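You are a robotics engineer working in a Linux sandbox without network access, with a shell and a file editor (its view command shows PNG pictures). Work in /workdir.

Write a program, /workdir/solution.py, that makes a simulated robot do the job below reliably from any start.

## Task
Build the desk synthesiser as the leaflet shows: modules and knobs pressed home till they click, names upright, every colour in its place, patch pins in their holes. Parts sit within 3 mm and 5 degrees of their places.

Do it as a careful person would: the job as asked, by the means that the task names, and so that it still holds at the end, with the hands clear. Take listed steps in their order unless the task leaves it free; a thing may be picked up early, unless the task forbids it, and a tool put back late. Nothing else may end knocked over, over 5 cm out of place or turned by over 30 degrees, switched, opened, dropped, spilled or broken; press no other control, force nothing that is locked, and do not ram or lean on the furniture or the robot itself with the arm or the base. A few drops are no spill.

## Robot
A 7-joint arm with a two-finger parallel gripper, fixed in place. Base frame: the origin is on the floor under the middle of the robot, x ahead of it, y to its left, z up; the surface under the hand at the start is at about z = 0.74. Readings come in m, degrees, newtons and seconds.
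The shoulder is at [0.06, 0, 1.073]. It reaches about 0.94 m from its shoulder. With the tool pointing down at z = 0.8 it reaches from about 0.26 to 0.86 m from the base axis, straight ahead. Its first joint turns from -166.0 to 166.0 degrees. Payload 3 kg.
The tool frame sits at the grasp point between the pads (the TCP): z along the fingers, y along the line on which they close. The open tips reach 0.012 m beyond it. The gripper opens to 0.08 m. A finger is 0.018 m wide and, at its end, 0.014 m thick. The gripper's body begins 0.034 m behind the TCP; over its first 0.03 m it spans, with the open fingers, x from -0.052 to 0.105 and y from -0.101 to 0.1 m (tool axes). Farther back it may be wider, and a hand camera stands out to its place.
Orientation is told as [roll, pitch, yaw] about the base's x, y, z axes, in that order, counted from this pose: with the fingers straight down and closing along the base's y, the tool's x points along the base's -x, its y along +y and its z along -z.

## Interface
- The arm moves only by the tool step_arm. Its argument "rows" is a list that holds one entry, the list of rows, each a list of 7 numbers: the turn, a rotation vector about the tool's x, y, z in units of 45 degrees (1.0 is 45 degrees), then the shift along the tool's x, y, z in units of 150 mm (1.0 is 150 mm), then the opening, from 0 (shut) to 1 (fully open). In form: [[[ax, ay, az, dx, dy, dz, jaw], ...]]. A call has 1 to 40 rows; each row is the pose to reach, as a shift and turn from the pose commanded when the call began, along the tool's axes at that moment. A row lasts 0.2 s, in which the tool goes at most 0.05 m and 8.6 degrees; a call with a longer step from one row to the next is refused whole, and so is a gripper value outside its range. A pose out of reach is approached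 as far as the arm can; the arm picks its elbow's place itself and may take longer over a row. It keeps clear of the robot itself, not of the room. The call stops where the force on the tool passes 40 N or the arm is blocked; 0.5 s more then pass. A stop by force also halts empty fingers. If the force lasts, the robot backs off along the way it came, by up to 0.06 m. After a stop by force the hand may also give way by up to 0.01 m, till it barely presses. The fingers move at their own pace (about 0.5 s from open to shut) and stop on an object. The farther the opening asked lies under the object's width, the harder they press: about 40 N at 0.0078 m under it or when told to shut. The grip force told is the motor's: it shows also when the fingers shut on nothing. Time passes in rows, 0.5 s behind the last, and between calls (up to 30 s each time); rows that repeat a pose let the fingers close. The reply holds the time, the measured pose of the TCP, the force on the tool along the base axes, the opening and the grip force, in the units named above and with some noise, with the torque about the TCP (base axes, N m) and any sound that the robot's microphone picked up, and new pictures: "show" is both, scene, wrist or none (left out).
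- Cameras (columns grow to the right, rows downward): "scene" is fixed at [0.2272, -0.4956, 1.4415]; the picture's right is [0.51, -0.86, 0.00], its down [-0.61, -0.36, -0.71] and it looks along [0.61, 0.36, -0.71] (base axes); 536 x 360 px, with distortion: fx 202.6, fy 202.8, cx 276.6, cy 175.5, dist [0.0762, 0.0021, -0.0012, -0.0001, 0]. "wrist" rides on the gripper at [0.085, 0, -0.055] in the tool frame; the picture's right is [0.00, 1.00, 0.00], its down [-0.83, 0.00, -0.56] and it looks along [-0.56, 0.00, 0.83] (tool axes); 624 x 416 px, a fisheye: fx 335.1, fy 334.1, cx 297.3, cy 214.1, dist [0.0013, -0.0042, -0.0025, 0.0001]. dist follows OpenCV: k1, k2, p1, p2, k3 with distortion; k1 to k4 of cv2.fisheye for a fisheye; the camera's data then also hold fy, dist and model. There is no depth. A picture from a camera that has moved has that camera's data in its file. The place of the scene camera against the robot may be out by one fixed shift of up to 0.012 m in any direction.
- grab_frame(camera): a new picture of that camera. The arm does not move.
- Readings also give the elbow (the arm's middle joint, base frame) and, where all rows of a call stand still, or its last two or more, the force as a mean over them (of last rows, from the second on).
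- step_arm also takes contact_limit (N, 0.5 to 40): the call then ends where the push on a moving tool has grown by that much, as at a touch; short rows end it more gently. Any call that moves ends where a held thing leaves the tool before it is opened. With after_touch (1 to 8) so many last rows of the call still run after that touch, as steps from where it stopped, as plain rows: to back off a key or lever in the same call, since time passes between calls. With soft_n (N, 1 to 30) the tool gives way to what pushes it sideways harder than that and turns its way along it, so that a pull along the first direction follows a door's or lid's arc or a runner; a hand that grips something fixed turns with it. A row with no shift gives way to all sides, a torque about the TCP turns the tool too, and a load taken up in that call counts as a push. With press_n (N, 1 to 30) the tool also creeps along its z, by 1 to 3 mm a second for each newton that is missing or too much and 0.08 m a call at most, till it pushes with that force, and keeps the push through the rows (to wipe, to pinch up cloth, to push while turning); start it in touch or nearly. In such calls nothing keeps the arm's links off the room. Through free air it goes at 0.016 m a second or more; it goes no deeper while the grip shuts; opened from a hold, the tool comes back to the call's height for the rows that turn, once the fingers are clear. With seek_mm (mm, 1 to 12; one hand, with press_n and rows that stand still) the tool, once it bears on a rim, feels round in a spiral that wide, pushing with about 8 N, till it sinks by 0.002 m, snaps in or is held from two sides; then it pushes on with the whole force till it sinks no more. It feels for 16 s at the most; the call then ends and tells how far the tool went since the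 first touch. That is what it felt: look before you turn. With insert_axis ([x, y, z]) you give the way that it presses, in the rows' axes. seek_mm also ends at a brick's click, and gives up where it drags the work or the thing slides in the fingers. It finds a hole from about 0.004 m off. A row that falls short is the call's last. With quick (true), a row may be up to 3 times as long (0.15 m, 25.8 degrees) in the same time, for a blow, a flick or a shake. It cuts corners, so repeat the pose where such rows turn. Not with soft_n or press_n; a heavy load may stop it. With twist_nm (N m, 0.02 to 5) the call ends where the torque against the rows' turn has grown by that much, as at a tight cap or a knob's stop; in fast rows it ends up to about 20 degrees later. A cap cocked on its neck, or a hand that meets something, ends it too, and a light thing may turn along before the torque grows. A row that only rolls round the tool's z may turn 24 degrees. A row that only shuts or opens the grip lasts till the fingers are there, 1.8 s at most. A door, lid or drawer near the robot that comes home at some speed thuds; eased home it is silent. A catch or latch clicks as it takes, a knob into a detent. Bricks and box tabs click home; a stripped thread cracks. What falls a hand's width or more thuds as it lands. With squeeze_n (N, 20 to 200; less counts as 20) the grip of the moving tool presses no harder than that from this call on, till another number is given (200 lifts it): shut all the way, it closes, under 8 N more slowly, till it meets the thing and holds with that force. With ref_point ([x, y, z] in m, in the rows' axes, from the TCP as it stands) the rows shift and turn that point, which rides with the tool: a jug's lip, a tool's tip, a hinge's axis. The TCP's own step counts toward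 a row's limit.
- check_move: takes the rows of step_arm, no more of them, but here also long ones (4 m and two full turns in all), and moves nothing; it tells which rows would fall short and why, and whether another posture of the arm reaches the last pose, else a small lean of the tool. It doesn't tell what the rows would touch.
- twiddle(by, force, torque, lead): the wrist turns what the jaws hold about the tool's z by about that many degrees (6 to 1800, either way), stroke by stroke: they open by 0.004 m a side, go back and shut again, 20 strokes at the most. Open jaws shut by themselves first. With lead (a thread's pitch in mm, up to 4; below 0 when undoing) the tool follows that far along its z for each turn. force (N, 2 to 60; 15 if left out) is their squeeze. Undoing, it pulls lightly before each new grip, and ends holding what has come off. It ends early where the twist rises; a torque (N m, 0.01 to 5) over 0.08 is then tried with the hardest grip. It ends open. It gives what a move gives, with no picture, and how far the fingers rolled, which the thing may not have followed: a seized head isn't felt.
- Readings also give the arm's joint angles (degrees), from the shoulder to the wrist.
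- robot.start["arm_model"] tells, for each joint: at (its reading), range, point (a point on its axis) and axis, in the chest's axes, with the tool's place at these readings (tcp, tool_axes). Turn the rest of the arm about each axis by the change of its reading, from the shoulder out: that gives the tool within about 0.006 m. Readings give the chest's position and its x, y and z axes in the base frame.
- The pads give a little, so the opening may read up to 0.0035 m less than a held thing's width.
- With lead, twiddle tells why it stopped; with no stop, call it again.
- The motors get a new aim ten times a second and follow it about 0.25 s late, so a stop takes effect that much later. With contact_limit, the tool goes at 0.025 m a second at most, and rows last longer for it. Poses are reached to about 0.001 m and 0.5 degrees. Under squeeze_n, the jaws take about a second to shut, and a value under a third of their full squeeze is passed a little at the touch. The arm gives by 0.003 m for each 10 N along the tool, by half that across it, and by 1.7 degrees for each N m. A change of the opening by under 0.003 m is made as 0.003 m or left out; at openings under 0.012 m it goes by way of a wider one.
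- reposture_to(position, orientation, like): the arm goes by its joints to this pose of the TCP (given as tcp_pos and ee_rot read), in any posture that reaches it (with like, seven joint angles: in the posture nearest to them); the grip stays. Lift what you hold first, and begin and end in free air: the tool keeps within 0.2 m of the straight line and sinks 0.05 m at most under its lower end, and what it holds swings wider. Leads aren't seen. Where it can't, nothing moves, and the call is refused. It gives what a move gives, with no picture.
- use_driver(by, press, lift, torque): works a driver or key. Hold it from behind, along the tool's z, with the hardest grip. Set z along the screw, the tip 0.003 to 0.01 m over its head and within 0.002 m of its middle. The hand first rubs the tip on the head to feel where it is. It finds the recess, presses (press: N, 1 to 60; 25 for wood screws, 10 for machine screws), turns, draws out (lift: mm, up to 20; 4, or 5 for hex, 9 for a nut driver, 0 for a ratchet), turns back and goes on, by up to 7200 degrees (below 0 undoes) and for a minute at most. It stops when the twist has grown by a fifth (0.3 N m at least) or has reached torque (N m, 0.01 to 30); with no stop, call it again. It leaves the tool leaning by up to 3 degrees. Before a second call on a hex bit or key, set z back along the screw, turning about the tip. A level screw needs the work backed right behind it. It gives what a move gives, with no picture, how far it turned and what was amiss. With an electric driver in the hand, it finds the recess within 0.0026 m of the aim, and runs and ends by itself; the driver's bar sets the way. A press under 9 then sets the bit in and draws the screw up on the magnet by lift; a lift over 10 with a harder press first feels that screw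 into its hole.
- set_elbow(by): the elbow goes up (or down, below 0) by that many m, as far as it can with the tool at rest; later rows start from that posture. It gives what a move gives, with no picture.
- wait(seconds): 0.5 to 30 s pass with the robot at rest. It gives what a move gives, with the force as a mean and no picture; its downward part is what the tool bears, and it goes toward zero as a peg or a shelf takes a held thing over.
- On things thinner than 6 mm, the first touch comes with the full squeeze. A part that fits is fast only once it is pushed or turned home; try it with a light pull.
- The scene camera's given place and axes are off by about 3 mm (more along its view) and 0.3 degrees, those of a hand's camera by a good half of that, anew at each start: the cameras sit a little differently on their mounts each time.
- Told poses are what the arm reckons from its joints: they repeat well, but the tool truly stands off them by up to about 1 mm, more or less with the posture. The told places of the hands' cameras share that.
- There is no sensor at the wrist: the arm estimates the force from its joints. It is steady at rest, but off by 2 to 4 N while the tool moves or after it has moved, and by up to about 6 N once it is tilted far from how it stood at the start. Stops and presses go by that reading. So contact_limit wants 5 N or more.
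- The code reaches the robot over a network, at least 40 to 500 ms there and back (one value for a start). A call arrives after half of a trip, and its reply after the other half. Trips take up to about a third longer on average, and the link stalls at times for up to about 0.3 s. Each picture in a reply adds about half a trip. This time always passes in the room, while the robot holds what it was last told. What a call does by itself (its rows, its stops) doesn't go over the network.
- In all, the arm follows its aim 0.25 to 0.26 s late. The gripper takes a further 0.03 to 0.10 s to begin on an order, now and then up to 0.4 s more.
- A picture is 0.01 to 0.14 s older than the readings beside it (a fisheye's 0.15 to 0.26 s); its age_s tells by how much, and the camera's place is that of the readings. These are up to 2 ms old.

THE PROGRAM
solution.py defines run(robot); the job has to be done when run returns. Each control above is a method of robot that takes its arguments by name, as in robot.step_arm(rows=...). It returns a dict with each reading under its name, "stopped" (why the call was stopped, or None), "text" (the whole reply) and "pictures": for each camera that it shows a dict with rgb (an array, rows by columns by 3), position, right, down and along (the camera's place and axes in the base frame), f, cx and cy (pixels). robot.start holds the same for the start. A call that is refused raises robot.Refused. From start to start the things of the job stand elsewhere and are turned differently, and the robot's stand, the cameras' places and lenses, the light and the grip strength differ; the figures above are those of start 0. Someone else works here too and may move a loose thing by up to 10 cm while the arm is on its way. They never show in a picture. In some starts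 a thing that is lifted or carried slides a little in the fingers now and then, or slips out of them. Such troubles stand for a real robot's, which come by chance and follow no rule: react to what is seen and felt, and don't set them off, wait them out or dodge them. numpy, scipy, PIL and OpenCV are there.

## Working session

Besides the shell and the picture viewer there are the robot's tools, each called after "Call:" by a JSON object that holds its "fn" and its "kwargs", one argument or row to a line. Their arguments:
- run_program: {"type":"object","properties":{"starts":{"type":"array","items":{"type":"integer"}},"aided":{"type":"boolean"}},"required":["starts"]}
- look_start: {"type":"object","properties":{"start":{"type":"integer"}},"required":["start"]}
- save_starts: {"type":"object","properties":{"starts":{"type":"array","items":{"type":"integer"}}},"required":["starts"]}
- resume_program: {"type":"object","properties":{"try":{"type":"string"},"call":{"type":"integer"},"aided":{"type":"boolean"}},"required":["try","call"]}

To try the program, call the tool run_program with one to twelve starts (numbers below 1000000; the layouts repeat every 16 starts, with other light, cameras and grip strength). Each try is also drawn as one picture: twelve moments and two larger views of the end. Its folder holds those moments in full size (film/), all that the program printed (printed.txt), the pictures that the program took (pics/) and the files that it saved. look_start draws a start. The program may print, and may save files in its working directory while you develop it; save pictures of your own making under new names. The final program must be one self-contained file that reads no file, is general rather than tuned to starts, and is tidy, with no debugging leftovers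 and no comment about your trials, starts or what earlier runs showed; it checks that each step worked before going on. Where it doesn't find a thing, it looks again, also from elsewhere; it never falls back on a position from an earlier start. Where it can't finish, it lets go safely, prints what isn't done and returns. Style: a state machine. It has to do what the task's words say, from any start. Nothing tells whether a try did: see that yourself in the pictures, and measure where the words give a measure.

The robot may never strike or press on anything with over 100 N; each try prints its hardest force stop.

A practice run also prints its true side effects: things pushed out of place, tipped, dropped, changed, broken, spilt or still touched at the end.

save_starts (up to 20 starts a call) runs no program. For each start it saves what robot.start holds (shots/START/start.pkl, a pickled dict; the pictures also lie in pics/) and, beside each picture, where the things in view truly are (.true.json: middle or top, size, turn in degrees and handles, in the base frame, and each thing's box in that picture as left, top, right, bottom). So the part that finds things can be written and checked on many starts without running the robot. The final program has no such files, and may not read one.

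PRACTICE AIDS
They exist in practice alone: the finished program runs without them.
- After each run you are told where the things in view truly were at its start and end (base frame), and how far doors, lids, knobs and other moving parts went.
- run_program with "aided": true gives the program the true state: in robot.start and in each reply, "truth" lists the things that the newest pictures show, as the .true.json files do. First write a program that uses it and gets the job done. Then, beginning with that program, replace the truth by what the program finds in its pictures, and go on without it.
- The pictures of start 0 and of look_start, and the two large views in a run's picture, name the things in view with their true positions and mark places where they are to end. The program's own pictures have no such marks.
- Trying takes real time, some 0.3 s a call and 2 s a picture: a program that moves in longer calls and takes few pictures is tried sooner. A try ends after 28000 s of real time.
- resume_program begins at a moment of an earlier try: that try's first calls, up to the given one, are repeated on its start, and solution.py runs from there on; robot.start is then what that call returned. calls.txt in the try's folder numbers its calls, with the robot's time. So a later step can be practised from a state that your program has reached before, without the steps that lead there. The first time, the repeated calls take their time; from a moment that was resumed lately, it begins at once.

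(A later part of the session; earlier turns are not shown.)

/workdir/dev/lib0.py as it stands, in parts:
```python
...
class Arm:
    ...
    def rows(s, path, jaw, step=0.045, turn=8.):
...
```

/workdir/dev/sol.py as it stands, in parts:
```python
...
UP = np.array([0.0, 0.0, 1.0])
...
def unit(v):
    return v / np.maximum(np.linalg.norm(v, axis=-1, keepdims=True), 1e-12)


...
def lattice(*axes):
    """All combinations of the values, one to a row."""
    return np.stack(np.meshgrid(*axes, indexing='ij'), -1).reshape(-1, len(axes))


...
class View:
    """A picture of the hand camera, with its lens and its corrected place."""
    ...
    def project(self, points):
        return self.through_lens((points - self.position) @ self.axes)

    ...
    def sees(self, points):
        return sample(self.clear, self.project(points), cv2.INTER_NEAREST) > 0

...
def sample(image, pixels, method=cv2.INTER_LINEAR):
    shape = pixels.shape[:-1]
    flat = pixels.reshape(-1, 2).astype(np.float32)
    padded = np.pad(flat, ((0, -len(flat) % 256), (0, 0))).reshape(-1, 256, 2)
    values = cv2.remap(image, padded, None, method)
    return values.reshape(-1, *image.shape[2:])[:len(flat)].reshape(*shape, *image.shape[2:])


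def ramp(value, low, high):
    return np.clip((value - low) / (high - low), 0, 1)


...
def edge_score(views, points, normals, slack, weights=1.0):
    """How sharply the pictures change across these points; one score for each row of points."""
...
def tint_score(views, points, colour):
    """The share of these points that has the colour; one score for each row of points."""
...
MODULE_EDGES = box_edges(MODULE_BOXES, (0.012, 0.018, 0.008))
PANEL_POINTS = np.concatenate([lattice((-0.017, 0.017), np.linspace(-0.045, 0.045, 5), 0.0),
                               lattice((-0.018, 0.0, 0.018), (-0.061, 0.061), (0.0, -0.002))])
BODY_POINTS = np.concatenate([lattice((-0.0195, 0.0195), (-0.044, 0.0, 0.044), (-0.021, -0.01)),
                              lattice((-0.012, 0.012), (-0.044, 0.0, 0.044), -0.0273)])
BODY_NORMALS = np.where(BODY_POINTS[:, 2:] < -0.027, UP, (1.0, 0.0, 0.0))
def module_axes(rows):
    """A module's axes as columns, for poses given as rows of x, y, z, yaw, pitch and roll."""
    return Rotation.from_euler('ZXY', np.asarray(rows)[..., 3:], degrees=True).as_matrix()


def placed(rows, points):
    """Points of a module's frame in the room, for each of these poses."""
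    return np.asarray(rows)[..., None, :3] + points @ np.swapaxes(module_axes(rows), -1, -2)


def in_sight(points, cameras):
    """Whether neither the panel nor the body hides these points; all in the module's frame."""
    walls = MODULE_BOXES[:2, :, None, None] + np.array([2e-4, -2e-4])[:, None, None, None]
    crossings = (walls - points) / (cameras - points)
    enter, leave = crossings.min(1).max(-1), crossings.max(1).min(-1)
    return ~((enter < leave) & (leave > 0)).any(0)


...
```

```bash
cd /workdir && cat src/48_hand* src/20_arm*
```

```text
# ------------------------------------------------------------------- travelling and looking

LEAST_QUALITY = {'cream': 0.42, 'black': 0.48, 'red': 0.45, 'yellow': 0.45, 'green': 0.45}
LEAST_MODULE_QUALITY = 0.55
LEAST_FALLEN_QUALITY = 0.5
SURE_MODULE_QUALITY = 0.62
BORE_DARKNESS = 0.13
BROADSIDE = np.array([90, -90, 60, -60, 120, -120, 0, 180])


class Pilot:
    """Takes the hand through the room, clear of all that is known to be there."""

    def __init__(self, arm, room):
        self.arm, self.room, self.kinematics = arm, room, arm.kinematics

    def travel(self, goal, load=None, show='none'):
        """Goes to a pose, by feel where the room is uncharted; load outlines a held thing in the tool's frame."""
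        relief = Relief(self.room)
        path = self.route(goal, relief, load)
        if path is None:
            self.unwind(goal)
            path = self.route(goal, relief, load)
        if path is None:
            raise Hindered('there is no way there')
        path.append(path[-1])
        doubts = relief.doubt(np.array([pose.place for pose in path]), np.array([pose.axes for pose in path]))
        for doubtful, stretch in itertools.groupby(range(len(path)), lambda row: doubts[row] > 0):
            poses = [path[row] for row in stretch]
            care = {'contact_limit': 12.0} if doubtful else {}
            if not self.arm.run(poses, show if poses[-1] is path[-1] else 'none', **care):
                raise Hindered('the hand was stopped on its way')

    def unwind(self, goal):
        """Draws the hand up and in, and there takes a posture that suits the goal."""
        start = self.arm.pose
        if start.place[2] < DESK + 0.26:
            self.arm.go(start.at_height(DESK + 0.26))
        place = self.kinematics.shoulder + 0.5 * heading(self.kinematics.azimuth(start.place))
        turn = self.kinematics.azimuth(place) - self.kinematics.azimuth(goal.place)
        self.arm.reposture(Pose(place, goal.yaw + turn, goal.tilt / 2).at_height(DESK + 0.32))

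    def route(self, goal, relief, load):
        """Poses to the goal that the arm can follow, with the turn made where it is able to."""
        start, kinematics = self.arm.pose, self.kinematics
        swing = (kinematics.azimuth(goal.place) - kinematics.azimuth(start.place)
                 - math.degrees(kinematics.posture_for(goal)[6] - self.arm.joints[6]))
        goal = replace(goal, yaw=start.yaw + swing + wrap(goal.yaw - start.yaw - swing))
        middle = (start.place + goal.place) / 2
        inward = middle + (0.55 - kinematics.radius(middle)) * heading(kinematics.azimuth(middle))
        for via in (None, goal.place, start.place, middle, inward):
            turning = [] if via is None else [replace(start, place=via), replace(goal, place=via)]
            corners = [start, *turning, goal]
            level = [start] + [pose for a, b in zip(corners, corners[1:]) for pose in line(a, b, 0.04)]
            cruise = self.lifted(level, relief, load)
            path = cruise[1:]
            if cruise[0].place[2] > start.place[2]:
                path = line(start, cruise[0], 0.025) + path
            if cruise[-1].place[2] > goal.place[2] + 0.001:
                path += cruise[-1:] + line(cruise[-1], goal, 0.025)
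            postures = kinematics.follow(self.arm.joints, path)
            if postures is not None and self.arm_clear(postures, goal, relief):
                return path
        return None

    def arm_clear(self, postures, goal, relief):
        """Whether the arm keeps clear on its way, and at the goal has the room that was planned."""
        postures = np.vstack([postures, self.kinematics.posture_for(goal)])
        *way, arrived, planned = relief.headroom(self.kinematics.links(postures))
        return min(way) >= min(0.008, way[0] - 0.002) and arrived > min(0.045, planned - 0.008)

    def lifted(self, poses, relief, load):
        """The poses raised so that the hand and its load pass over everything."""
        places, axes = np.array([pose.place for pose in poses]), np.array([pose.axes for pose in poses])
        points = np.concatenate([*(part[::5] for part in finger_points(self.arm.opening, self.arm.opening)),
                                 np.zeros((0, 3)) if load is None else load])
        needed = np.max([relief.floor(places, axes, points, 0.02) + 0.012,
                         DESK + 0.045 - (points @ axes.transpose(0, 2, 1))[..., 2].min(1),
                         relief.floor(places, axes, np.concatenate([BODY[::2], FLANGE]), 0.02) + 0.012], 0)
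        apart = np.abs(np.subtract.outer(*[np.arange(len(poses))] * 2))
        heights = np.maximum(places[:, 2], (needed - 0.012 * np.maximum(apart - 1, 0)).max(1))
        return [pose.at_height(z) for pose, z in zip(poses, heights)]


def sighting(target, yaw, tilt, distance):
    """The tool's place that has the target in the middle of the picture, at this distance."""
    return target - tool_axes(yaw, tilt) @ (CAMERA + distance * SIGHT)


def nearest(views, point, count):
    """So many of the views that show the point and its surroundings, the nearest first."""
    showing = [view for view in views if view.sees(point + 0.013 * heading(np.arange(0, 360, 60))).all()]
    return sorted(showing, key=lambda view: np.linalg.norm(view.position - point))[:count]


class Eyes:
    """Takes pictures with the hand camera and keeps the room's list of loose parts."""

    def __init__(self, pilot):
        self.pilot, self.arm, self.room, self.kinematics = pilot, pilot.arm, pilot.room, pilot.kinematics
        self.mount = np.zeros(6)
        self.white = None

    def adjust(self, views):
        for view in views:
            view.correct(self.mount)
            if self.white is not None:
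                view.balance(self.white)
        return views

    def picture_from(self, pose, tidy=True):
        """A picture from this pose; with tidy, an elbow that has wandered is set up again first."""
        self.arm.opening = FULL_OPENING
        self.pilot.travel(pose, show='wrist')
        drift = np.abs(self.arm.joints - self.kinematics.posture_for(pose)).max()
        if tidy and drift > 0.5 and pose.place[2] > DESK + 0.13:
            self.arm.reposture(pose)
            self.arm.rest(show='wrist')
        return self.adjust([View(self.arm.reply['pictures']['wrist'], self.arm.width)])[0]

    def look(self, target, distance, sides=(0.0,), yaws=None, tilt=27.0):
        """Pictures of the target, stepping aside by these lengths; yaws come in order of liking."""
        kinematics, planner = self.kinematics, Planner(self.kinematics, self.room)
        if yaws is None:
            yaws = self.arm.pose.yaw + np.arange(0.0, 360.0, 30.0)
            yaws = yaws[np.argsort(np.abs(kinematics.roll(target, yaws) - math.degrees(self.arm.joints[6])))]
        yaw, side = lattice(yaws, sides).T
        axes = tool_axes(yaw, tilt)
        for back in np.arange(0.0, 0.3, 0.05):
            places = sighting(target - back * heading(kinematics.azimuth(target)), yaw, tilt, distance)
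            places += side[:, None] * axes[:, :, 1]
            rise = np.maximum(0, planner.relief.lowest(places, axes, FULL_OPENING, FULL_OPENING, 0.02) + 0.03 - places[:, 2])
            places[:, 2] += rise
            worth = (planner.comfort(places, axes) - 15 * rise).reshape(len(yaws), -1).min(1)
            if np.isfinite(worth).any():
                first = len(sides) * (worth - 0.04 * np.arange(len(yaws))).argmax()
                return [self.picture_from(Pose(places[first + k], yaw[first], tilt), k == 0) for k in range(len(sides))]
        raise Hindered('there is no place to look from')

    def look_at_case(self, sides=(0.0,)):
        """Pictures of the whole case, from which its pose is brought up to date."""
        case = self.room.case
        views = self.look(case.at(0.02, 0.0), 0.25, sides, case.yaw + BROADSIDE)
        fitted = fit_case(views, case, 0.005)
        if fitted is None:
            modules = sum(seat.kind == 'module' for seat in self.room.fitted)
            _, rough = search(views, lambda step: draw_case(step, modules), PATCH_PANEL)[0]
            fitted = fit_case(views, rough, 0.009)
        if fitted is not None:
            self.room.case = fit_case(views, fitted, 0.002) or fitted
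        return views if fitted else None

    def note(self, found, stale):
        """Takes the found parts into the list, in place of the stale ones and of their doubles."""
        known = self.room.loose
        taken = [seat.part(self.room.case) for seat in self.room.fitted]
        self.room.loose = [part for part in known if part not in stale]
        for part in sorted(found, key=lambda part: -part.quality):
            if any(part.overlaps(other) for other in taken):
                continue
            taken.append(part)
            part.failures = max([old.failures for old in known if part.overlaps(old)], default=0)
            self.room.loose = [old for old in self.room.loose if not part.overlaps(old)] + [part]
            self.room.clear_round(part)

    def find_modules(self, views, colours, frame=None, reach=1.0):
        """Lists the modules of these colours that lie about level within reach of the frame."""
        frame, found = frame or self.room.case, []
        for colour in colours:
            seeds = []
            for _, seed in module_seeds(views, colour):
                if (self.room.on_desk(seed.at(), 0.04) and frame.covers(seed.at(), reach) and len(seeds) < 4
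                        and all(np.linalg.norm(seed.at() - other.at()) > 0.03 for other in seeds)
                        and not self.room.case.covers(seed.at(), CASE_HALF)):
                    seeds.append(seed)
            for seed in seeds:
                near = nearest(views, seed.at(), 3)
                if len(near) >= 2:
                    found.append(fit_module(near, colour, np.append(seed.row, (0, 0)), 0.006))
        found = [module for module in found if module.quality > LEAST_MODULE_QUALITY and self.may_rest(module)]
        self.note(found, [part for part in self.room.loose if part.kind == 'module' and frame.covers(part.centre, 0.05)])

    def find_fallen(self, views, colour, frame, reach):
        """Lists the module of this colour within reach of the frame, however and wherever it lies."""
        seeds, found = fallen_seeds(views, colour, frame, reach, self.room.case), []
        for _ in range(5):
            normals = module_axes(seeds)[:, :, 2]
            alike = (np.linalg.norm(seeds[:, :3] - seeds[0, :3], axis=1) < 0.015) & (normals @ normals[0] > 0.85)
            found.append(fit_module(views, colour, seeds[alike][:10], 0.005))
            seeds = seeds if alike.all() else seeds[~alike]
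        best = max(found, key=lambda module: module.quality - (not self.may_rest(module)))
        best = max(best, fit_module(views, colour, best.row, 0.002), key=lambda module: module.quality)
        if best.quality > LEAST_FALLEN_QUALITY and self.may_rest(best):
            self.note([best], [])

    def may_rest(self, module):
        """Whether a module could lie there: over the desk, neither in it nor in the case's walls."""
        sunk = self.room.case.covers(module.centre, CASE_HALF) and module.centre[2] < PATCH_PANEL - 0.002
        return self.room.on_desk(module.centre, 0.04) and -0.005 < module.foot - DESK < 0.065 and not sunk

    def find_small_parts(self, views, frame, reach):
        """Lists the loose knobs and pins within reach of the frame, and drops those gone from its middle."""
        found = []
        for colour, seed in part_seeds(views, frame, np.array([reach, reach]) + 0.02):
            near = nearest(views, seed, 3)
            if len(near) >= 2 and frame.covers(seed, reach) and self.room.on_desk(seed, 0.02):
                part = fit_part(near, colour, seed, self.room.ground_under(seed))
                least = LEAST_QUALITY[colour] + 0.1 * self.room.case.covers(part.centre, CASE_HALF)
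                if part.quality > least and self.settle(part, views):
                    found.append(part)
        self.note(found, [part for part in self.room.loose if part.kind != 'module'
                          and frame.covers(part.centre, 0.05) and len(nearest(views, part.centre, 2)) == 2])

    def settle(self, part, views):
        """Sets a part on what lies under it and tells its ends apart; whether it rests there at all."""
        ground = self.room.ground_under(part.centre)
        beside = part.centre + np.outer(np.linspace(-0.024, 0.024, 17), part.axis)
        level = all(self.room.ground_under(point) == ground for point in beside)
        if abs(part.axis[2]) < (0.2 if level else 0.06):
            part.axis = heading(bearing(part.axis))
        gap = part.foot - ground
        if gap < (0.006 if level else 0.002) and (part.standing or abs(part.axis[2]) < 0.1):
            toward = np.mean([unit(view.position - part.centre) for view in nearest(views, part.centre, 3) or views], 0)
            part.centre = part.centre - gap * toward / toward[2]
        if part.standing:
            part.axis = UP if part.kind == 'pin' and not self.room.hole_at(part.centre) else -UP
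        elif part.kind == 'pin':
            part.axis = part.axis * math.copysign(1, tip_lead(nearest(views, part.centre, 3) or views, part))
        part.way_known = part.kind == 'pin'
        return -0.006 < gap < (0.004 if part.standing else 0.012)

    def find_bore(self, knob, views):
        """Points the knob's axis at its bored end, looking along it if it lies on its side."""
        if not knob.standing:
            yaws = bearing(knob.axis) + np.array([0, 180, 20, -20, 160, -160, 40, -40, 140, -140])
            views = self.look(knob.centre, 0.17, yaws=yaws, tilt=-8.0)
        for end in (1, -1):
            darkness = [value for value in (bore_darkness(view, knob, end) for view in views) if value is not None]
            if darkness:
                knob.axis = knob.axis * (end if np.mean(darkness) > BORE_DARKNESS else -end)
                knob.way_known = True
                return

    def in_place(self, views, home):
        """Whether the views show the part at its home."""
        if home.kind == 'module':
            seen = fit_module(views, home.colour, home.row, 0.001)
            return seen.quality > LEAST_FALLEN_QUALITY and np.linalg.norm(seen.centre - home.centre) < 0.003
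        crown = home.crown + 0.0045 * heading(np.arange(0, 360, 45))
        return tint_score(views, crown, home.colour) > 0.3


# ----------------------------------------------------------------------------------- the arm

@dataclass
class Pose:
    """The tool's place, yaw, tilt and bank."""
    place: np.ndarray
    yaw: float
    tilt: float
    bank: float = 0.0

    @property
    def axes(self):
        return tool_axes(self.yaw, self.tilt, self.bank)

    def moved(self, shift):
        return replace(self, place=self.place + shift)

    def resembles(self, other):
        return (np.linalg.norm(self.place - other.place) < 0.012 and abs(wrap(self.yaw - other.yaw)) < 20
                and abs(self.tilt - other.tilt) < 12)

    def at_height(self, z):
        return replace(self, place=np.append(self.place[:2], z))


class Kinematics:
    """The arm as seven turns about the axes given in the arm model."""

    def __init__(self, start):
        model = start['arm_model']
        origin, chest = np.array(start['chest position']), np.array(start['chest axes']).T
        self.zero = np.radians(model['at'])
        self.limits = np.radians(model['range']).T
        self.points = origin + np.array(model['point']) @ chest.T
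        self.axes = unit(np.array(model['axis']) @ chest.T)
        self.tcp = origin + chest @ np.array(model['tcp'])
        self.tool = Rotation.from_matrix(chest @ np.array(model['tool_axes']).T).as_matrix()
        self.shoulder = self.points[0]

    def azimuth(self, places):
        return bearing(places - self.shoulder)

    def radius(self, places):
        return np.linalg.norm((places - self.shoulder)[..., :2], axis=-1)

    def roll(self, places, yaws):
        """About the last joint's angle for this yaw of the tool."""
        middle = np.degrees(self.limits[:, 6].mean())
        return middle + wrap(self.azimuth(places) - yaws - middle)

    def forward(self, joints):
        """Tool place, tool axes, joint points and joint axes for a batch of postures."""
        turn, shift = np.tile(np.eye(3), (len(joints), 1, 1)), np.zeros((len(joints), 3))
        points, axes = np.empty((2, len(joints), 7, 3))
        for i, axis in enumerate(self.axes):
            points[:, i], axes[:, i] = turn @ self.points[i] + shift, turn @ axis
            turn = turn @ Rotation.from_rotvec(np.outer(joints[:, i] - self.zero[i], axis)).as_matrix()
            shift = points[:, i] - turn @ self.points[i]
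        return turn @ self.tcp + shift, turn @ self.tool, points, axes

    def links(self, joints):
        """For each posture, the middles of balls that stand for the wrist and the forearm."""
        tcp, axes, points, pivots = self.forward(joints)
        wrist, side, back = points[:, 5], pivots[:, 5], unit(points[:, 3] - points[:, 5])
        balls = [tcp - length * axes[:, :, 2] for length in (0.15, 0.21, 0.27)]
        balls += [wrist + aside * side + behind * back for aside, behind in (
            (-0.01, 0.0), (0.04, 0.0), (0.085, 0.0), (0.065, 0.07), (0.055, 0.14), (0.02, 0.21), (0.0, 0.3))]
        return np.stack(balls, 1)

    def solve(self, places, axes, joints, steps=25):
        """Postures for these tool poses near the given ones, and the degrees they have to spare."""
        for step in range(steps + 1):
            at, now, points, pivots = self.forward(joints)
            turn = Rotation.from_matrix(axes @ now.transpose(0, 2, 1)).as_rotvec()
            miss = np.concatenate([places - at, 0.25 * turn], 1)
            size = np.linalg.norm(miss, axis=1)
            if step == steps or size.max() < 2e-4:
                break
            rates = np.concatenate([np.cross(pivots, at[:, None] - points), 0.25 * pivots], 2)
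            damped = rates.transpose(0, 2, 1) @ rates + (1e-4 + 0.1 * size ** 2)[:, None, None] * np.eye(6)
            joints = np.clip(joints + (rates @ np.linalg.solve(damped, miss[..., None]))[..., 0], *self.limits)
        spare = np.degrees(np.minimum(joints - self.limits[0], self.limits[1] - joints).min(1))
        spare = np.minimum(spare, np.degrees(joints[:, 3]) - STRAIGHT_ELBOW)
        return joints, np.where(size < 1e-3, spare, -1.0)

    def posture(self, places, axes):
        """Postures with the elbow up for these tool poses, and the degrees they have to spare."""
        seeds = np.tile([0.0, 25.0, 0.0, 110.0, 0.0, 45.0, 0.0], (len(places), 1))
        seeds[:, 0], seeds[:, 6] = self.azimuth(places), self.roll(places, tool_angles(axes)[0])
        return self.solve(places, axes, np.clip(np.radians(seeds), *self.limits))

    def posture_for(self, pose):
        return self.posture(pose.place[None], pose.axes[None])[0][0]

    def follow(self, joints, poses):
        """The postures in which the arm runs through these poses from this one; None if it can't."""
        postures = [joints[None]]
        for pose in poses:
            after, spare = self.solve(pose.place[None], pose.axes[None], postures[-1], steps=8)
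            if spare[0] < 1.0 or np.abs(after - postures[-1]).max() > 0.6:
                return None
            postures.append(after)
        return np.concatenate(postures)


class Slipped(Exception):
    """The held thing has left the fingers."""


class Hindered(Exception):
    """A move could not be made as planned."""


class Arm:
    """Moves the tool in the base frame and keeps the latest readings."""

    def __init__(self, robot):
        self.robot = robot
        self.kinematics = Kinematics(robot.start)
        self.reply = robot.start
        self.opening = FULL_OPENING
        self.held_width = None
        self.clicks = self.pops = 0

    @property
    def place(self):
        return np.array(self.reply['tcp_pos'])

    @property
    def axes(self):
        return Rotation.from_euler('xyz', self.reply['ee_rot'], degrees=True).as_matrix() @ tool_axes(0.0, 0.0)

    @property
    def pose(self):
        return Pose(self.place, *tool_angles(self.axes))

    @property
    def joints(self):
        return np.radians(self.reply['joint angles'])

    @property
    def width(self):
        return self.reply['grip_width']

    def call(self, control, **arguments):
        """Uses one of the robot's controls, listens for latches and notices a lost hold."""
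        try:
            self.reply = control(**arguments)
        except self.robot.Refused as refusal:
            raise Hindered(str(refusal)) from None
        sounds = ' '.join(text for text in self.reply['text'].split('\n') if text.startswith('heard'))
        self.pops += sounds.count('pop')
        self.clicks += sounds.count('snap') + sounds.count('click') - sounds.count('pop')
        if self.held_width is not None and self.width < min(0.004, self.held_width / 2):
            self.held_width = None
            raise Slipped()

    def send(self, steps, show='none', **options):
        """One call of step_arm with these turns and shifts; whether it ran to its end."""
        rows = [[*map(float, step), self.opening / FULL_OPENING] for step in steps]
        self.call(self.robot.step_arm, rows=[rows], show=show, **options)
        return not self.reply['stopped'] and 'out of reach' not in self.reply['text']

    def run(self, poses, show='none', **options):
        """Runs through poses that lie a row apart; whether the tool came to the last."""
        for first in range(0, len(poses), 40):
            place, axes = self.place, self.axes
            steps = [np.append(Rotation.from_matrix(axes.T @ pose.axes).as_rotvec() / (np.pi / 4),
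                               (pose.place - place) @ axes / 0.15) for pose in poses[first:first + 40]]
            if not self.send(steps, show if first + 40 >= len(poses) else 'none', **options):
                return False
        return True

    def go(self, goal, step=0.02, **options):
        """Goes straight to a pose nearby."""
        start = self.pose
        goal = replace(goal, yaw=start.yaw + wrap(goal.yaw - start.yaw))
        return self.run(line(start, goal, step), **options)

    def feel_to(self, goal):
        """Goes slowly to the pose, or as far as the first touch; the height that is still missing."""
        self.go(goal, step=0.005, contact_limit=8.0)
        return self.place[2] - goal.place[2]

    def rise(self, height):
        return self.go(self.pose.moved(height * UP), step=0.012)

    def rest(self, rows=1, **options):
        return self.send(np.zeros((rows, 6)), **options)

    def open_to(self, opening):
        self.held_width = None
        self.opening = min(opening, FULL_OPENING)
        self.rest(2)

    def shut(self):
        self.opening = 0.0
        self.rest(3)

    def press(self, force, rows=6, **options):
        """Presses straight down and then takes most of the load off again."""
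        self.rest(rows, press_n=force, insert_axis=[float(-z) for z in self.axes[2]], **options)
        self.ease()

    def ease(self):
        excess = self.reply['wrist_force'][2] - 6.0
        if excess > 4.0:
            self.send([np.append(np.zeros(3), 0.00022 * excess * self.axes[2] / 0.15)])

    def reposture(self, goal):
        """Goes to the pose by the joints, into the posture with the elbow up."""
        angles = Rotation.from_matrix(goal.axes @ tool_axes(0.0, 0.0)).as_euler('xyz', degrees=True)
        self.call(self.robot.reposture_to, position=goal.place.tolist(), orientation=angles.tolist(),
                  like=np.degrees(self.kinematics.posture_for(goal)).tolist())


def line(start, goal, step):
    """Poses a row apart from start to goal."""
    shift, angles = goal.place - start.place, np.array([start.yaw, start.tilt, start.bank])
    turn = (goal.yaw, goal.tilt, goal.bank) - angles
    count = max(1, math.ceil(np.linalg.norm(shift) / step), math.ceil(np.linalg.norm(turn) / 7.5))
    return [Pose(start.place + share * shift, *(angles + share * turn)) for share in np.arange(1, count + 1) / count]
```

```bash
cd /workdir && cat dev/t_m9.py dev/t_m10.py dev/t_m11.py dev/dr.py dev/rp.py; ls dev runs | head -150
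```

```text
from dr import *
from multiprocessing import Pool
import sol
names=sorted(glob.glob('/workdir/runs/019_*'))
def f(d):
    R=Run(d.split('/')[-1]); V=[R.view(n) for n in R.pics[:14]]; e=R.eyes(); T={}
    for n in R.pics[:14]:
        for t in R.calls[n][2]['truth']:
            if t['name'].endswith(' module'): T[t['name']]=t
    T={c:T.get(n+' module') for n,c,_ in MODULES}; out=[]; fm=sol.fit_module
    def spy(views,colour,seeds,play):
        m=fm(views,colour,seeds,play); t=T[colour]; d=np.linalg.norm(m.centre-t['centre']-0.005*UP)*1000 if t else -1
        if m.quality>.5 and e.may_rest(m) or d<20: out.append(f"{colour[:3]}{'' if d<20 else '!!'} q{m.quality:.2f} d{d:.0f} s{m.slant:.0f}"+('' if d>20 or abs(wrap(m.frame.yaw-t['yaw']-90))<4 else f" YAW{m.way_known}"))
        return m
    sol.fit_module=spy; t0=time.process_time(); e.find_modules(V,list(T)); sol.fit_module=fm
    return d[-2:]+f' t{time.process_time()-t0:.0f} '+'; '.join(out)
with Pool(2) as p: print('\n'.join(p.map(f,names)))
from dr import *
from multiprocessing import Pool
D=all_drops(); GT=pickle.load(open('gt6.pkl','rb'))
def gtm(x):
    A=module_axes(GT[x['name']]); return Module('module',x['colour'],GT[x['name']][:3],-A[:,2],1.,True,name=A[:,1])
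def f(i):
    x=D[i]; R=x['R']; V=R.views(*x['calls'])[2:4]; g=gtm(x); e=R.eyes(); room=e.room; room.case=Frame(*x['case']); t0=time.process_time()
    room.fitted=leaflet()[:x['fitted']]
    T={}
    for n in R.pics[:14]:
        for t in R.calls[n][2]['truth']:
            if t['name'].endswith(' module'): T[t['name']]=t
    org={c:Module('module',c,np.array(T[n+' module']['centre'])+.005*UP,-UP,name=heading(T[n+' module']['yaw']+90.)) for n,c,_ in MODULES}
    cols=list(org); k=cols.index(x['colour']); room.berths=[org[c] for c in cols[:k+1]]
    others=[org[c] for c in cols[k+1:]]+[gtm(y) for y in D[:i] if y['R'] is R]
    fr=Frame(*(g.centre+(.04,-.03,0)),0.); e.find_modules(V,[x['colour']],fr,.23)
    lv=[round(p.quality,2) for p in room.loose]
    if not any(p.quality>SURE_MODULE_QUALITY for p in room.loose): e.find_fallen(V,x['colour'],fr,.17)
    m=max(room.loose,key=lambda p:p.quality,default=None); t1=time.process_time()
    s=f"{x['name']} {x['truth']['tilt']:3} lv{lv} "+(f"q{m.quality:.2f} e{np.linalg.norm(m.crown-g.crown)*1000:.1f}/{np.degrees(np.arccos(min(1,m.axis@g.axis))):.0f}" if m else 'NONE')
    room.loose=others+[g]; P=Planner(R.K,room,g); G=sorted(P.grasps(g),key=lambda a:-a.value); home=leaflet()[k].part(room.case)
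    d=P.direct(G,home)[0]; n=P.indirect(G)
    def sh(a): return a and f'w{a.width*1000:.0f} t{a.pose.tilt:.0f} b{a.pose.bank:.0f} l{a.lean:.0f} v{a.value:.1f}'
    return s+f" | {len(G)} D[{sh(d)}] I[{sh(n)}] top {g.slant>45 and bool(P.toppling(g))} t{t1-t0:.0f},{time.process_time()-t1:.0f}"
with Pool(2) as p: print('\n'.join(p.map(f,range(len(D)))))
from dr import *
D=all_drops(); GT=pickle.load(open('gt6.pkl','rb')); ims=[]
for x in D:
    if x['name'] not in sys.argv[1:]: continue
    R=x['R']; V=R.views(*x['calls'])[2:4]; g=GT[x['name']]; e=R.eyes(); e.room.case=Frame(*x['case'])
    fr=Frame(*(g[:3]+(.04,-.03,0)),0.); e.find_fallen(V,x['colour'],fr,.17); m=e.room.loose[0]
    print(x['name'],m.row,m.quality,g,module_score(V,x['colour'],g[None],0))
    for v in V: ims.append(overlay(v,[(m.row,(255,0,255))],g[:3],200,340))
    v=V[0]; v.rgb=np.uint8(255*np.dstack([v.tint(x['colour']),v.tint('grey'),v.clear*.3])); ims.append(overlay(v,[],g[:3],200,340))
sheet(ims,3)
from rp import *
def all_drops():
    out=[]
    for d in sorted(glob.glob('/workdir/runs/*/drops.pkl')):
        R=Run(d.split('/')[-2])
        for x in pickle.load(open(d,'rb')): x['R']=R; x['name']=d.split('/')[-2][-2:]+x['colour'][:3]; out.append(x)
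    return out
def crop(v,c,half=100,size=250):
    u=np.round(v.project(c)).astype(int); o=u-half
    im=np.pad(v.rgb,((half,half),(half,half),(0,0)))[max(u[1],0):u[1]+2*half,max(u[0],0):u[0]+2*half]
    return cv2.resize(im,(size,size),interpolation=cv2.INTER_CUBIC),o,size/(2*half)
def overlay(v, row, c, half=150, size=300, col=(255,0,255)):
    im, o, k = crop(v, c, half, size)
    for r,cl in row:
        cam=((v.position-r[:3])@module_axes(r))[None,None]; P=placed(r,MODULE_EDGES[0])[in_sight(MODULE_EDGES[0],cam)[0]]
        for u in (v.project(P) - o + .5) * k - .5: cv2.circle(im, tuple(np.round(u).astype(int).tolist()), 1, cl, -1)
    return im
"""Offline access to a debug run: R=Run('016_start35'); R.view(n), R.room()."""
from ds import *
import glob, json
class Run:
    def __init__(s, name):
        s.d = glob.glob(f'/workdir/runs/*{name}')[-1] + '/'; s.calls = pickle.load(open(s.d + 'calls.pkl', 'rb')); s.st = pickle.load(open(s.d + 'state.pkl', 'rb'))
        s.pics = [i for i, c in enumerate(s.calls) if i and not isinstance(c[2], str) and c[2].get('pictures')]
        s.files = dict(zip(s.pics, sorted(glob.glob(s.d + 'pics/*_wrist.png'), key=lambda f: int(os.path.basename(f).split('_')[0]))[1:]))
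        s.K = Kinematics(s.calls[0][2])
    def reply(s, n):
        r = dict(s.calls[n][2]); r['pictures'] = {k: dict(v) for k, v in r['pictures'].items()}
        if n in s.files: r['pictures']['wrist']['rgb'] = cv2.imread(s.files[n])[..., ::-1].copy()
        return r
    def view(s, n):
        r = s.reply(n); v = View(r['pictures']['wrist'], r['grip_width']); v.correct(s.st['mount']); v.name = n
        if s.st['white'] is not None: v.balance(s.st['white'])
        return v
    def views(s, a, b): return [s.view(n) for n in s.pics if a <= n <= b]
    def room(s):
        r = Room(); r.desk, r.furniture = s.st['desk'], s.st['furniture']; r.case = Frame(*s.st['case']); r.tray = s.st['tray'] is not None and Frame(*s.st['tray']) or None; return r
    def eyes(s):
        e = Eyes.__new__(Eyes); e.room = s.room(); e.kinematics = s.K; return e
def roommap(room, txt=''):
    z = cv2.dilate(Relief(room).heights, np.ones((3, 3)))[::4, ::4]
    col = cv2.applyColorMap(np.clip((z - 0.70) / 0.3 * 255, 0, 255).astype(np.uint8), cv2.COLORMAP_JET)[..., ::-1].copy()
    h, w = room.desk.shape; col = col[:h, :w]; col[(room.desk == 0) & (z[:h, :w] < .741)] = 0
    im = np.transpose(col, (1, 0, 2))[::-1, ::-1].astype(np.uint8).copy()[20:300, 40:440]; cv2.putText(im, txt, (2, 14), 0, .5, (255, 255, 255)); return im
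dev:
__pycache__
a.py
build.sh
cal.pkl
cc005.pkl
data.py
dr.py
drop_tail.py
ds.py
ed.py
geo.py
gt6.pkl
ins.py
keep018.py
kin.py
lg.sh
lib0.py
m1.py
m2.py
m6.py
m7.py
mont.py
parts.pkl
rp.py
sol.py
t1.py
t2.py
t3.py
t4.py
t5.py
t6.py
t_bore.py
t_case.py
t_chart.py
t_cmd.py
t_col.py
t_edge.py
t_f.py
t_f2.py
t_f3.py
t_f4.py
t_f5.py
t_link.py
t_m10.py
t_m11.py
t_m6a.py
t_m6b.py
t_m6c.py
t_m7.py
t_m8.py
t_m9.py
t_mod.py
t_or.py
t_p64.py
t_p64b.py
t_parts.py
t_plan.py
t_room.py
t_room2.py
t_room3.py
t_room4.py
t_survey.py
t_sw.py
t_tray.py
t_tray2.py
tail.py
tray.pkl
tray2.pkl

runs:
002_start1
003_start15
004_start0
004_start15
004_start9
005_start15
006_start15
007_start16
007_start17
007_start18
007_start19
007_start20
007_start21
007_start22
007_start23
008_start24
008_start25
008_start26
008_start27
008_start28
008_start29
008_start30
008_start31
009_start15
010_start15
011_start15
012_start15
013_start15
014_start15
015_start15
016_start35
017_start48
017_start49
017_start50
017_start51
017_start52
017_start53
017_start54
017_start55
017_start56
017_start57
017_start58
017_start59
018_start64
018_start68
018_start71
018_start73
018_start74
018_start76
018_start77
018_start78
018_start79
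019_start48
019_start49
019_start50
019_start51
019_start52
019_start53
019_start55
019_start56
019_start57
```

```bash
cd /workdir/dev && cat ds.py | head -20; cat build.sh tail.py drop_tail.py
```

```text
import data, pickle, os, time, sys
from sol import *
from geo import save
np.set_printoptions(suppress=True, precision=4, linewidth=200)
def view(s, n, mount=None):
    f = data.DIRS[s] + n + '.pkl'
    if not os.path.exists(f): return None
    r = data.load(f); v = View(r['pictures']['wrist'], r['grip_width']); v.name = n
    if mount is not None: v.correct(mount)
    return v
def views(s, pre, mount=None):
    return [v for v in (view(s, f'{p}{i}', mount) for p in pre.split() for i in range(6)) if v is not None]
truth = data.truth
CAL = pickle.load(open('/workdir/dev/cal.pkl', 'rb')) if os.path.exists('/workdir/dev/cal.pkl') else {}
_W={}
def wviews(s, pre):
    m,row=CAL[s]
    if s not in _W: _W[s]=panel_colour(views(s,'cal',m),Frame(*row))
    V=views(s,pre,m)
    for v in V: v.balance(_W[s])
#!/bin/sh
# build.sh: dev/sol.py only; build.sh dbg: solution.py with the debug tail; build.sh final: plain solution.py
cd /workdir && cat src/*.py > dev/sol.py
[ "$1" = dbg ] && cat dev/sol.py dev/tail.py > solution.py
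[ "$1" = final ] && cp dev/sol.py solution.py
python3 -m py_compile dev/sol.py


# ---- dev tail ----
import pickle, time, traceback, functools
np.set_printoptions(suppress=True, precision=4, linewidth=200)
LOG, NOTES = [], []
QUIET = ('clock', 'tcp_pos', 'ee_rot', 'wrist_force', 'moment', 'grip_width', 'finger_force', 'joint angles', 'elbow', 'chest position', 'chest axes', 'mean force', "joints allow a turn about the tool's z of")
def strip(r):
    r = dict(r); r['pictures'] = {k: {a: b for a, b in v.items() if a != 'rgb'} for k, v in r.get('pictures', {}).items()}; return r
class Proxy:
    def __init__(s, robot):
        s.r, s.start, s.Refused, s.calls = robot, robot.start, robot.Refused, [('start', {}, strip(robot.start))]
    def __getattr__(s, name):
        def call(**kw):
            try: r = getattr(s.r, name)(**kw)
            except s.Refused as e:
                s.calls.append((name, kw, str(e))); LOG.append(f'    #{len(s.calls)-1} REFUSED {e}'); raise
            s.calls.append((name, kw, strip(r)))
            extra = [l for l in r['text'].split('\n') if l.split(':')[0] not in QUIET and 'picture' not in l[:12]]
            o = ' '.join(f'{k}={v}' for k, v in kw.items() if k in ('contact_limit', 'press_n', 'seek_mm')) + (' PIC' if r.get('pictures') else '')
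            LOG.append(f"    #{len(s.calls)-1} {name[:4]} n{len(kw.get('rows',[[]])[0])} {o} t{r['clock']:.0f} {r['tcp_pos']} F{r['wrist_force']} w{r['grip_width']} {r['stopped'] or ''} {' | '.join(extra)[:260]}")
            return r
        return call
def pp(p): return p and f'{p.colour} {p.kind} {p.centre.round(4)} ax{p.axis.round(2)} q{p.quality:.2f} f{p.failures}' + (f' slant {p.slant:.0f} yaw {p.frame.yaw:.0f}' if p.kind == 'module' else '')
def traced(name, fn):
    @functools.wraps(fn)
    def g(self, *a, **k):
        LOG.append(f'{name} [{self.seat and self.seat.name} try {self.seat and self.seat.tries}]'); t0 = time.process_time()
        if name in ('after_slip', 'back_off', 'search_again', 'press_home', 'give_up_part', 'nudge', 'adopt'): NOTES.append(f'{name}@{len(self.arm.robot.calls)}')
        try: r = fn(self, *a, **k)
        except (Slipped, Hindered) as e: LOG.append(f'  !! {e!r}'); raise
        if name in ('inspect', 'choose'): LOG.append(f'  part {pp(self.part)}')
        if name == 'inspect' and r.__name__ == 'choose': NOTES.append(f'gone@{len(self.arm.robot.calls)}')
        if name == 'grip' and r.__name__ == 'inspect': NOTES.append(f'missed@{len(self.arm.robot.calls)}')
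        if name == 'insert' and r.__name__ == 'set_down': NOTES.append(f'noentry@{len(self.arm.robot.calls)}')
        if name == 'insert': LOG.append(f'  held off{self.grasp.offset.round(4)}')
        if name == 'check' and self.seat not in self.room.fitted: NOTES.append(f'unseen@{len(self.arm.robot.calls)}')
        if name == 'plan' and self.grasp: g_ = self.grasp; LOG.append(f'  grasp {g_.pose.place.round(4)} yaw {g_.pose.yaw:.0f} tilt {g_.pose.tilt:.0f} bank {g_.pose.bank:.0f} open {g_.opening:.3f} c{g_.centre.round(4)} lean {g_.lean:.0f} v{g_.value:.2f} -> {self.home and self.home.centre}')
        if name in ('calibrate', 'check'): LOG.append(f'  case {self.room.case.row} mount {self.eyes.mount}')
        if name in ('find_parts', 'search_again', 'after_slip'): LOG.append(f'  tray {self.room.tray.row}'); LOG.extend('  loose ' + pp(p) for p in sorted(self.room.loose, key=lambda p: (p.kind, p.colour)))
        if time.process_time() - t0 > 4: LOG.append(f'  cpu {time.process_time() - t0:.0f}')
        return r
    return g
for _n in 'find_case calibrate find_parts search_again choose inspect adopt give_up_part plan nudge grip insert press_home check set_down after_slip back_off review finish'.split():
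    if hasattr(Job, _n): setattr(Job, _n, traced(_n, getattr(Job, _n)))
_unwind = Pilot.unwind
def _u(self, goal): NOTES.append(f'unwind@{len(self.arm.robot.calls)}'); return _unwind(self, goal)
Pilot.unwind = _u
def run(robot):
    px = Proxy(robot); job = Job(px); t0 = time.time()
    try: job.run()
    except Exception: LOG.append(traceback.format_exc()); print(traceback.format_exc()[-700:])
    open('log.txt', 'w').write('\n'.join(LOG) + '\n'); pickle.dump(px.calls, open('calls.pkl', 'wb'))
    pickle.dump(dict(mount=job.eyes.mount, white=job.eyes.white, desk=job.room.desk, furniture=job.room.furniture, case=job.room.case and job.room.case.row, tray=job.room.tray and job.room.tray.row), open('state.pkl', 'wb'))
    print('fitted', len(job.room.fitted), 'calls', len(px.calls), 'real', round(time.time() - t0), 'MB', __import__('resource').getrusage(0).ru_maxrss // 1024, 'pops', job.arm.pops, *NOTES[:25])


# ---- drop harness ----
def run(robot):
    px = Proxy(robot); job = Job(px); arm = job.arm; room = job.room; drops = []
    rng = np.random.default_rng(int(abs(robot.start['pictures']['wrist']['rgb'].sum())))
    try:
        state = job.find_case
        while state != job.choose: state = state()
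        keep = rng.integers(0, 3)
        for k, seat in enumerate(job.seats[:5]):
            job.seat = seat
            if not job.candidates(): continue
            job.part = job.candidates()[0]; state = job.inspect
            while state not in (job.insert, job.choose): state = state()
            if state == job.choose: continue
            if k < keep:
                try:
                    while state != job.choose: state = state()
                except Slipped: arm.rise(0.04)
                continue
            pose = job.as_held(job.goal).moved(0.034 * UP); relief = Relief(room)
            load = (job.part.bulk() - job.grasp.pose.place) @ job.grasp.pose.axes
            path = job.pilot.route(pose, relief, load)
            if path is None: break
            under = np.array([relief.height(p.place + load @ p.axes.T, 0.001).max() for p in path])
            rows = [i for i in range(2, len(path) - 1) if under[i] > 0.765] or [len(path) // 2]
            if k > keep and rng.random() < .7: rows = [i for i in rows if not room.case.covers(path[i].place, CASE_HALF + .04)] or rows
            row = rng.choice(rows); path = path[:row + 2]
            place, axes = arm.place, arm.axes
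            rr = [[*map(float, np.append(Rotation.from_matrix(axes.T @ p.axes).as_rotvec() / (np.pi / 4), (p.place - place) @ axes / 0.15)), 0.0 if i < row else 0.3] for i, p in enumerate(path)]
            arm.held_width = None; arm.opening = 0.024
            arm.call(px.step_arm, rows=[rr], show='none'); at = arm.pose
            arm.rise(0.04); arm.rest(6)
            first = len(px.calls)
            job.eyes.look(np.append(at.place[:2], DESK + 0.03), 0.26, (-0.06, 0.06))
            t = [t for t in arm.reply['truth'] if t['name'] == seat.name] if isinstance(arm.reply.get('truth'), list) else None
            if not t: print('no truth', seat.name, type(arm.reply.get('truth'))); continue
            t = t[0]; c = np.array(t['centre'])
            room.loose.append(Part('module', 'dropped', np.append(c[:2], t['foot_top_z'][1]), heading(t['yaw'] + 90.)))
            job.eyes.look(c, 0.22, (-0.055, 0.055))
            if t['tilt'] > 3:
                for turn in (0, 90, 180, 270):
                    try: job.eyes.look(c, 0.2, yaws=t['yaw'] + turn + np.array([0, 20, -20]), tilt=-8.0)
                    except Hindered: pass
            drops.append(dict(colour=seat.colour, truth=t, at=(at.place, at.yaw), calls=(first, len(px.calls) - 1), fitted=len(room.fitted), case=room.case.row))
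            print(seat.name[:4], 'tilt', t['tilt'], 'z', t['foot_top_z'], 'off', (c - at.place)[:2].round(3), end='; ')
    except Exception: print(traceback.format_exc()[-500:])
    open('log.txt', 'w').write('\n'.join(LOG) + '\n'); pickle.dump(px.calls, open('calls.pkl', 'wb')); pickle.dump(drops, open('drops.pkl', 'wb'))
    pickle.dump(dict(mount=job.eyes.mount, white=job.eyes.white, desk=job.room.desk, furniture=job.room.furniture, case=job.room.case and job.room.case.row, tray=job.room.tray and job.room.tray.row), open('state.pkl', 'wb'))
```

```bash
cd /workdir/dev && cat > var.py <<'EOF'
import sol, os
from sol import *
VAR=os.environ.get('VAR','1')
CORE=lattice((-0.015, 0.015), (-0.046, 0.0, 0.046), (-0.023, -0.004))
def surf(views, rows, points, normals, img, prior, pw=.25):
    axes, places = module_axes(rows), placed(rows, points)
    total, shown = prior * len(views)*pw, len(views)*pw
    for view in views:
        cameras = (view.position - rows[:, None, :3]) @ axes
        weights = in_sight(points, cameras) * view.sees(places) * np.abs((unit(cameras - points) * normals).sum(-1))
        total = total + (weights * sample(img(view), view.project(places))).sum(1)/255
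        shown = shown + weights.sum(1)
    return total / shown
def ms(views, colour, rows, slack):
    points, first, second, boxes = MODULE_EDGES
    axes, edges = module_axes(rows), placed(rows, points)
    scores = []
    for view in views:
        if 'solid'+colour not in view.tints:
            view.tints['solid'+colour]=np.maximum(view.tints[colour],view.tints['grey'])
            view.tints['only'+colour]=cv2.subtract(view.tints[colour],view.tints['grey'])
        cameras = (view.position - rows[:, None, :3]) @ axes
        rays = unit(cameras - points)
        faces = sum((rays * normal).sum(-1) > 0 for normal in (first, second)) * in_sight(points, cameras)
        normals = unit(np.cross(rays, np.cross(first, second)))
        normals *= np.sign((normals * (first + second)).sum(-1, keepdims=True))
        outward, turned = (0.002 + slack) * normals, axes.transpose(0, 2, 1)
        if VAR in '13': rim = (faces == 1) & (boxes < 2) & in_sight(points + outward - 0.1 * rays, cameras)
        else: rim = (faces == 1) & (boxes < 1) & in_sight(points + outward - 0.1 * rays, cameras)
        spilt = (rim * sample(view.tints[colour], view.project(edges + outward @ turned))).sum(1) / (rim.sum(1) + 1)/255
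        sharp = edge_score([view], edges, normals @ turned, slack, np.array([0.0, 1.0, 0.3])[faces])
        scores.append(0.55 * sharp - 0.15 * spilt + 0.2*tint_score([view], placed(rows, CORE), 'solid'+colour))
    s=np.mean(scores, 0) + 0.25 * surf(views, rows, PANEL_POINTS, UP, lambda v: v.tints[colour], 0.0)
    s-= 0.2*surf(views, rows, BODY_POINTS, BODY_NORMALS, lambda v: v.tints['only'+colour], 0.0, .5)
    return s - 0.03*ramp(-axes[:,2,2],0.,0.4)
sol.module_score=ms
if os.environ.get('GR'):
    _b=View.balance
    def b(self,white):
        _b(self,white)
        red, light, blue = np.moveaxis(self.log - np.float32(white), -1, 0)
        a, b = red - light, light - blue
        warmth, hue = 0.56 * a + 0.83 * b, 0.83 * a - 0.56 * b
        plain = ramp(np.abs(hue), 0.25, 0.12) * ramp(warmth, -0.4, -0.27)
        self.tints['grey']=np.uint8(np.rint(255*ramp(warmth,.15,.06)*plain))
    View.balance=b
EOF
sed -i 's/^from dr import \*$/from dr import *\nif os.environ.get("VAR"): import var/' t_m9.py t_m10.py t_m11.py
sh build.sh; export OMP_NUM_THREADS=1; time VAR=1 GR=1 python3 t_m10.py | cut -d'|' -f1 | paste - - ; VAR=1 GR=1 python3 t_m9.py
```

```text
48ora   0 lv[] q0.74 e1.0/1 	48gre   1 lv[0.74] q0.74 e0.3/2 
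48bla   1 lv[0.72] q0.72 e0.5/2 	49blu   5 lv[0.71] q0.71 e1.8/5 
49gre   0 lv[0.74] q0.74 e0.9/1 	49bla   0 lv[0.68] q0.68 e0.7/1 
50ora  84 lv[] q0.63 e0.5/1 	50gre 134 lv[] q0.54 e193.1/78 
50bla  12 lv[] q0.63 e1.9/1 	51blu  62 lv[] q0.69 e1.7/1 
51ora  14 lv[] q0.71 e1.4/2 	52ora  32 lv[] q0.53 e55.9/44 
52bla   0 lv[] q0.59 e1.6/8 	53sil  38 lv[] q0.68 e0.6/1 
53ora  84 lv[] q0.61 e0.2/1 	53gre  20 lv[0.75] q0.75 e0.6/1 
53bla   0 lv[] q0.68 e0.2/1 	55ora  11 lv[] q0.74 e1.1/2 
56sil  77 lv[] q0.55 e2.5/4 	56blu  32 lv[] q0.74 e0.8/2 
56ora  40 lv[] q0.73 e1.5/1 	56gre  13 lv[] q0.66 e2.8/2 
57blu   0 lv[] q0.76 e1.0/3 	57bla   0 lv[] q0.66 e1.7/1 
48 t14 sil q0.63 d1 s0; sil!! q0.53 d162 s18; blu q0.70 d3 s0; ora q0.68 d3 s0; gre q0.67 d3 s0; bla q0.63 d2 s2; bla!! q0.54 d353 s10; bla!! q0.59 d401 s8
49 t13 sil q0.64 d4 s0; sil!! q0.53 d289 s6; blu q0.69 d4 s0; blu q0.54 d13 s0 YAWFalse; ora q0.63 d2 s9; gre q0.63 d2 s0; bla q0.61 d4 s0
50 t14 sil q0.66 d3 s0; sil!! q0.53 d295 s8; sil!! q0.51 d210 s22; sil!! q0.51 d153 s16; blu q0.68 d2 s0; ora q0.69 d2 s0; gre q0.69 d2 s0; bla q0.64 d2 s0
51 t14 sil q0.69 d1 s0; sil!! q0.52 d341 s0; blu q0.70 d2 s0; ora q0.68 d2 s0; gre q0.71 d2 s0; gre q0.60 d7 s14; bla q0.63 d2 s0; bla!! q0.60 d439 s8
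52 t15 sil q0.66 d3 s0; blu q0.67 d2 s0; ora q0.70 d2 s0; gre q0.71 d4 s0; gre q0.42 d12 s9 YAWTrue; bla q0.62 d3 s0
53 t16 sil q0.73 d2 s0; blu q0.75 d2 s0; ora q0.70 d2 s0; gre q0.74 d2 s0; gre q0.54 d19 s5 YAWTrue; bla q0.67 d2 s0
55 t15 sil q0.72 d3 s0; blu q0.75 d4 s0; ora q0.69 d2 s13; gre q0.71 d4 s0; bla q0.67 d8 s0
56 t14 sil q0.66 d2 s0; blu q0.71 d3 s0; ora q0.70 d2 s6; gre q0.70 d7 s0; bla q0.62 d2 s2
57 t14 sil q0.71 d6 s0; blu q0.78 d3 s0; ora q0.71 d7 s0; gre q0.72 d4 s0; bla q0.67 d6 s0
real	0m48.947s
user	1m34.004s
sys	0m1.159s
```

```bash
cd /workdir/dev && export OMP_NUM_THREADS=1; sed -i 's/module_score(V/sol.module_score(V/; s/^D=all_drops/import sol\nD=all_drops/' t_m11.py; VAR=1 GR=1 python3 t_m11.py 50gre 52ora 52bla
```

```text
50gre [  0.4396   0.2929   0.8002 177.091  -26.9628  54.2882] 0.5435494270311688 [   0.2628    0.3585    0.764  -142.5931   -6.7085  136.2083] [0.5829]
52ora [  0.4535   0.4915   0.8007 139.3491  39.3185  -5.7806] 0.534576030866107 [  0.427    0.461    0.8188 135.6516   2.3887 -30.8919] [0.5245]
52bla [  0.4953   0.3911   0.8088 -43.4585  -8.6106  -0.7751] 0.5880620435663881 [  0.496    0.3919   0.8089 -44.5975  -0.1083  -0.9134] [0.6316]
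```

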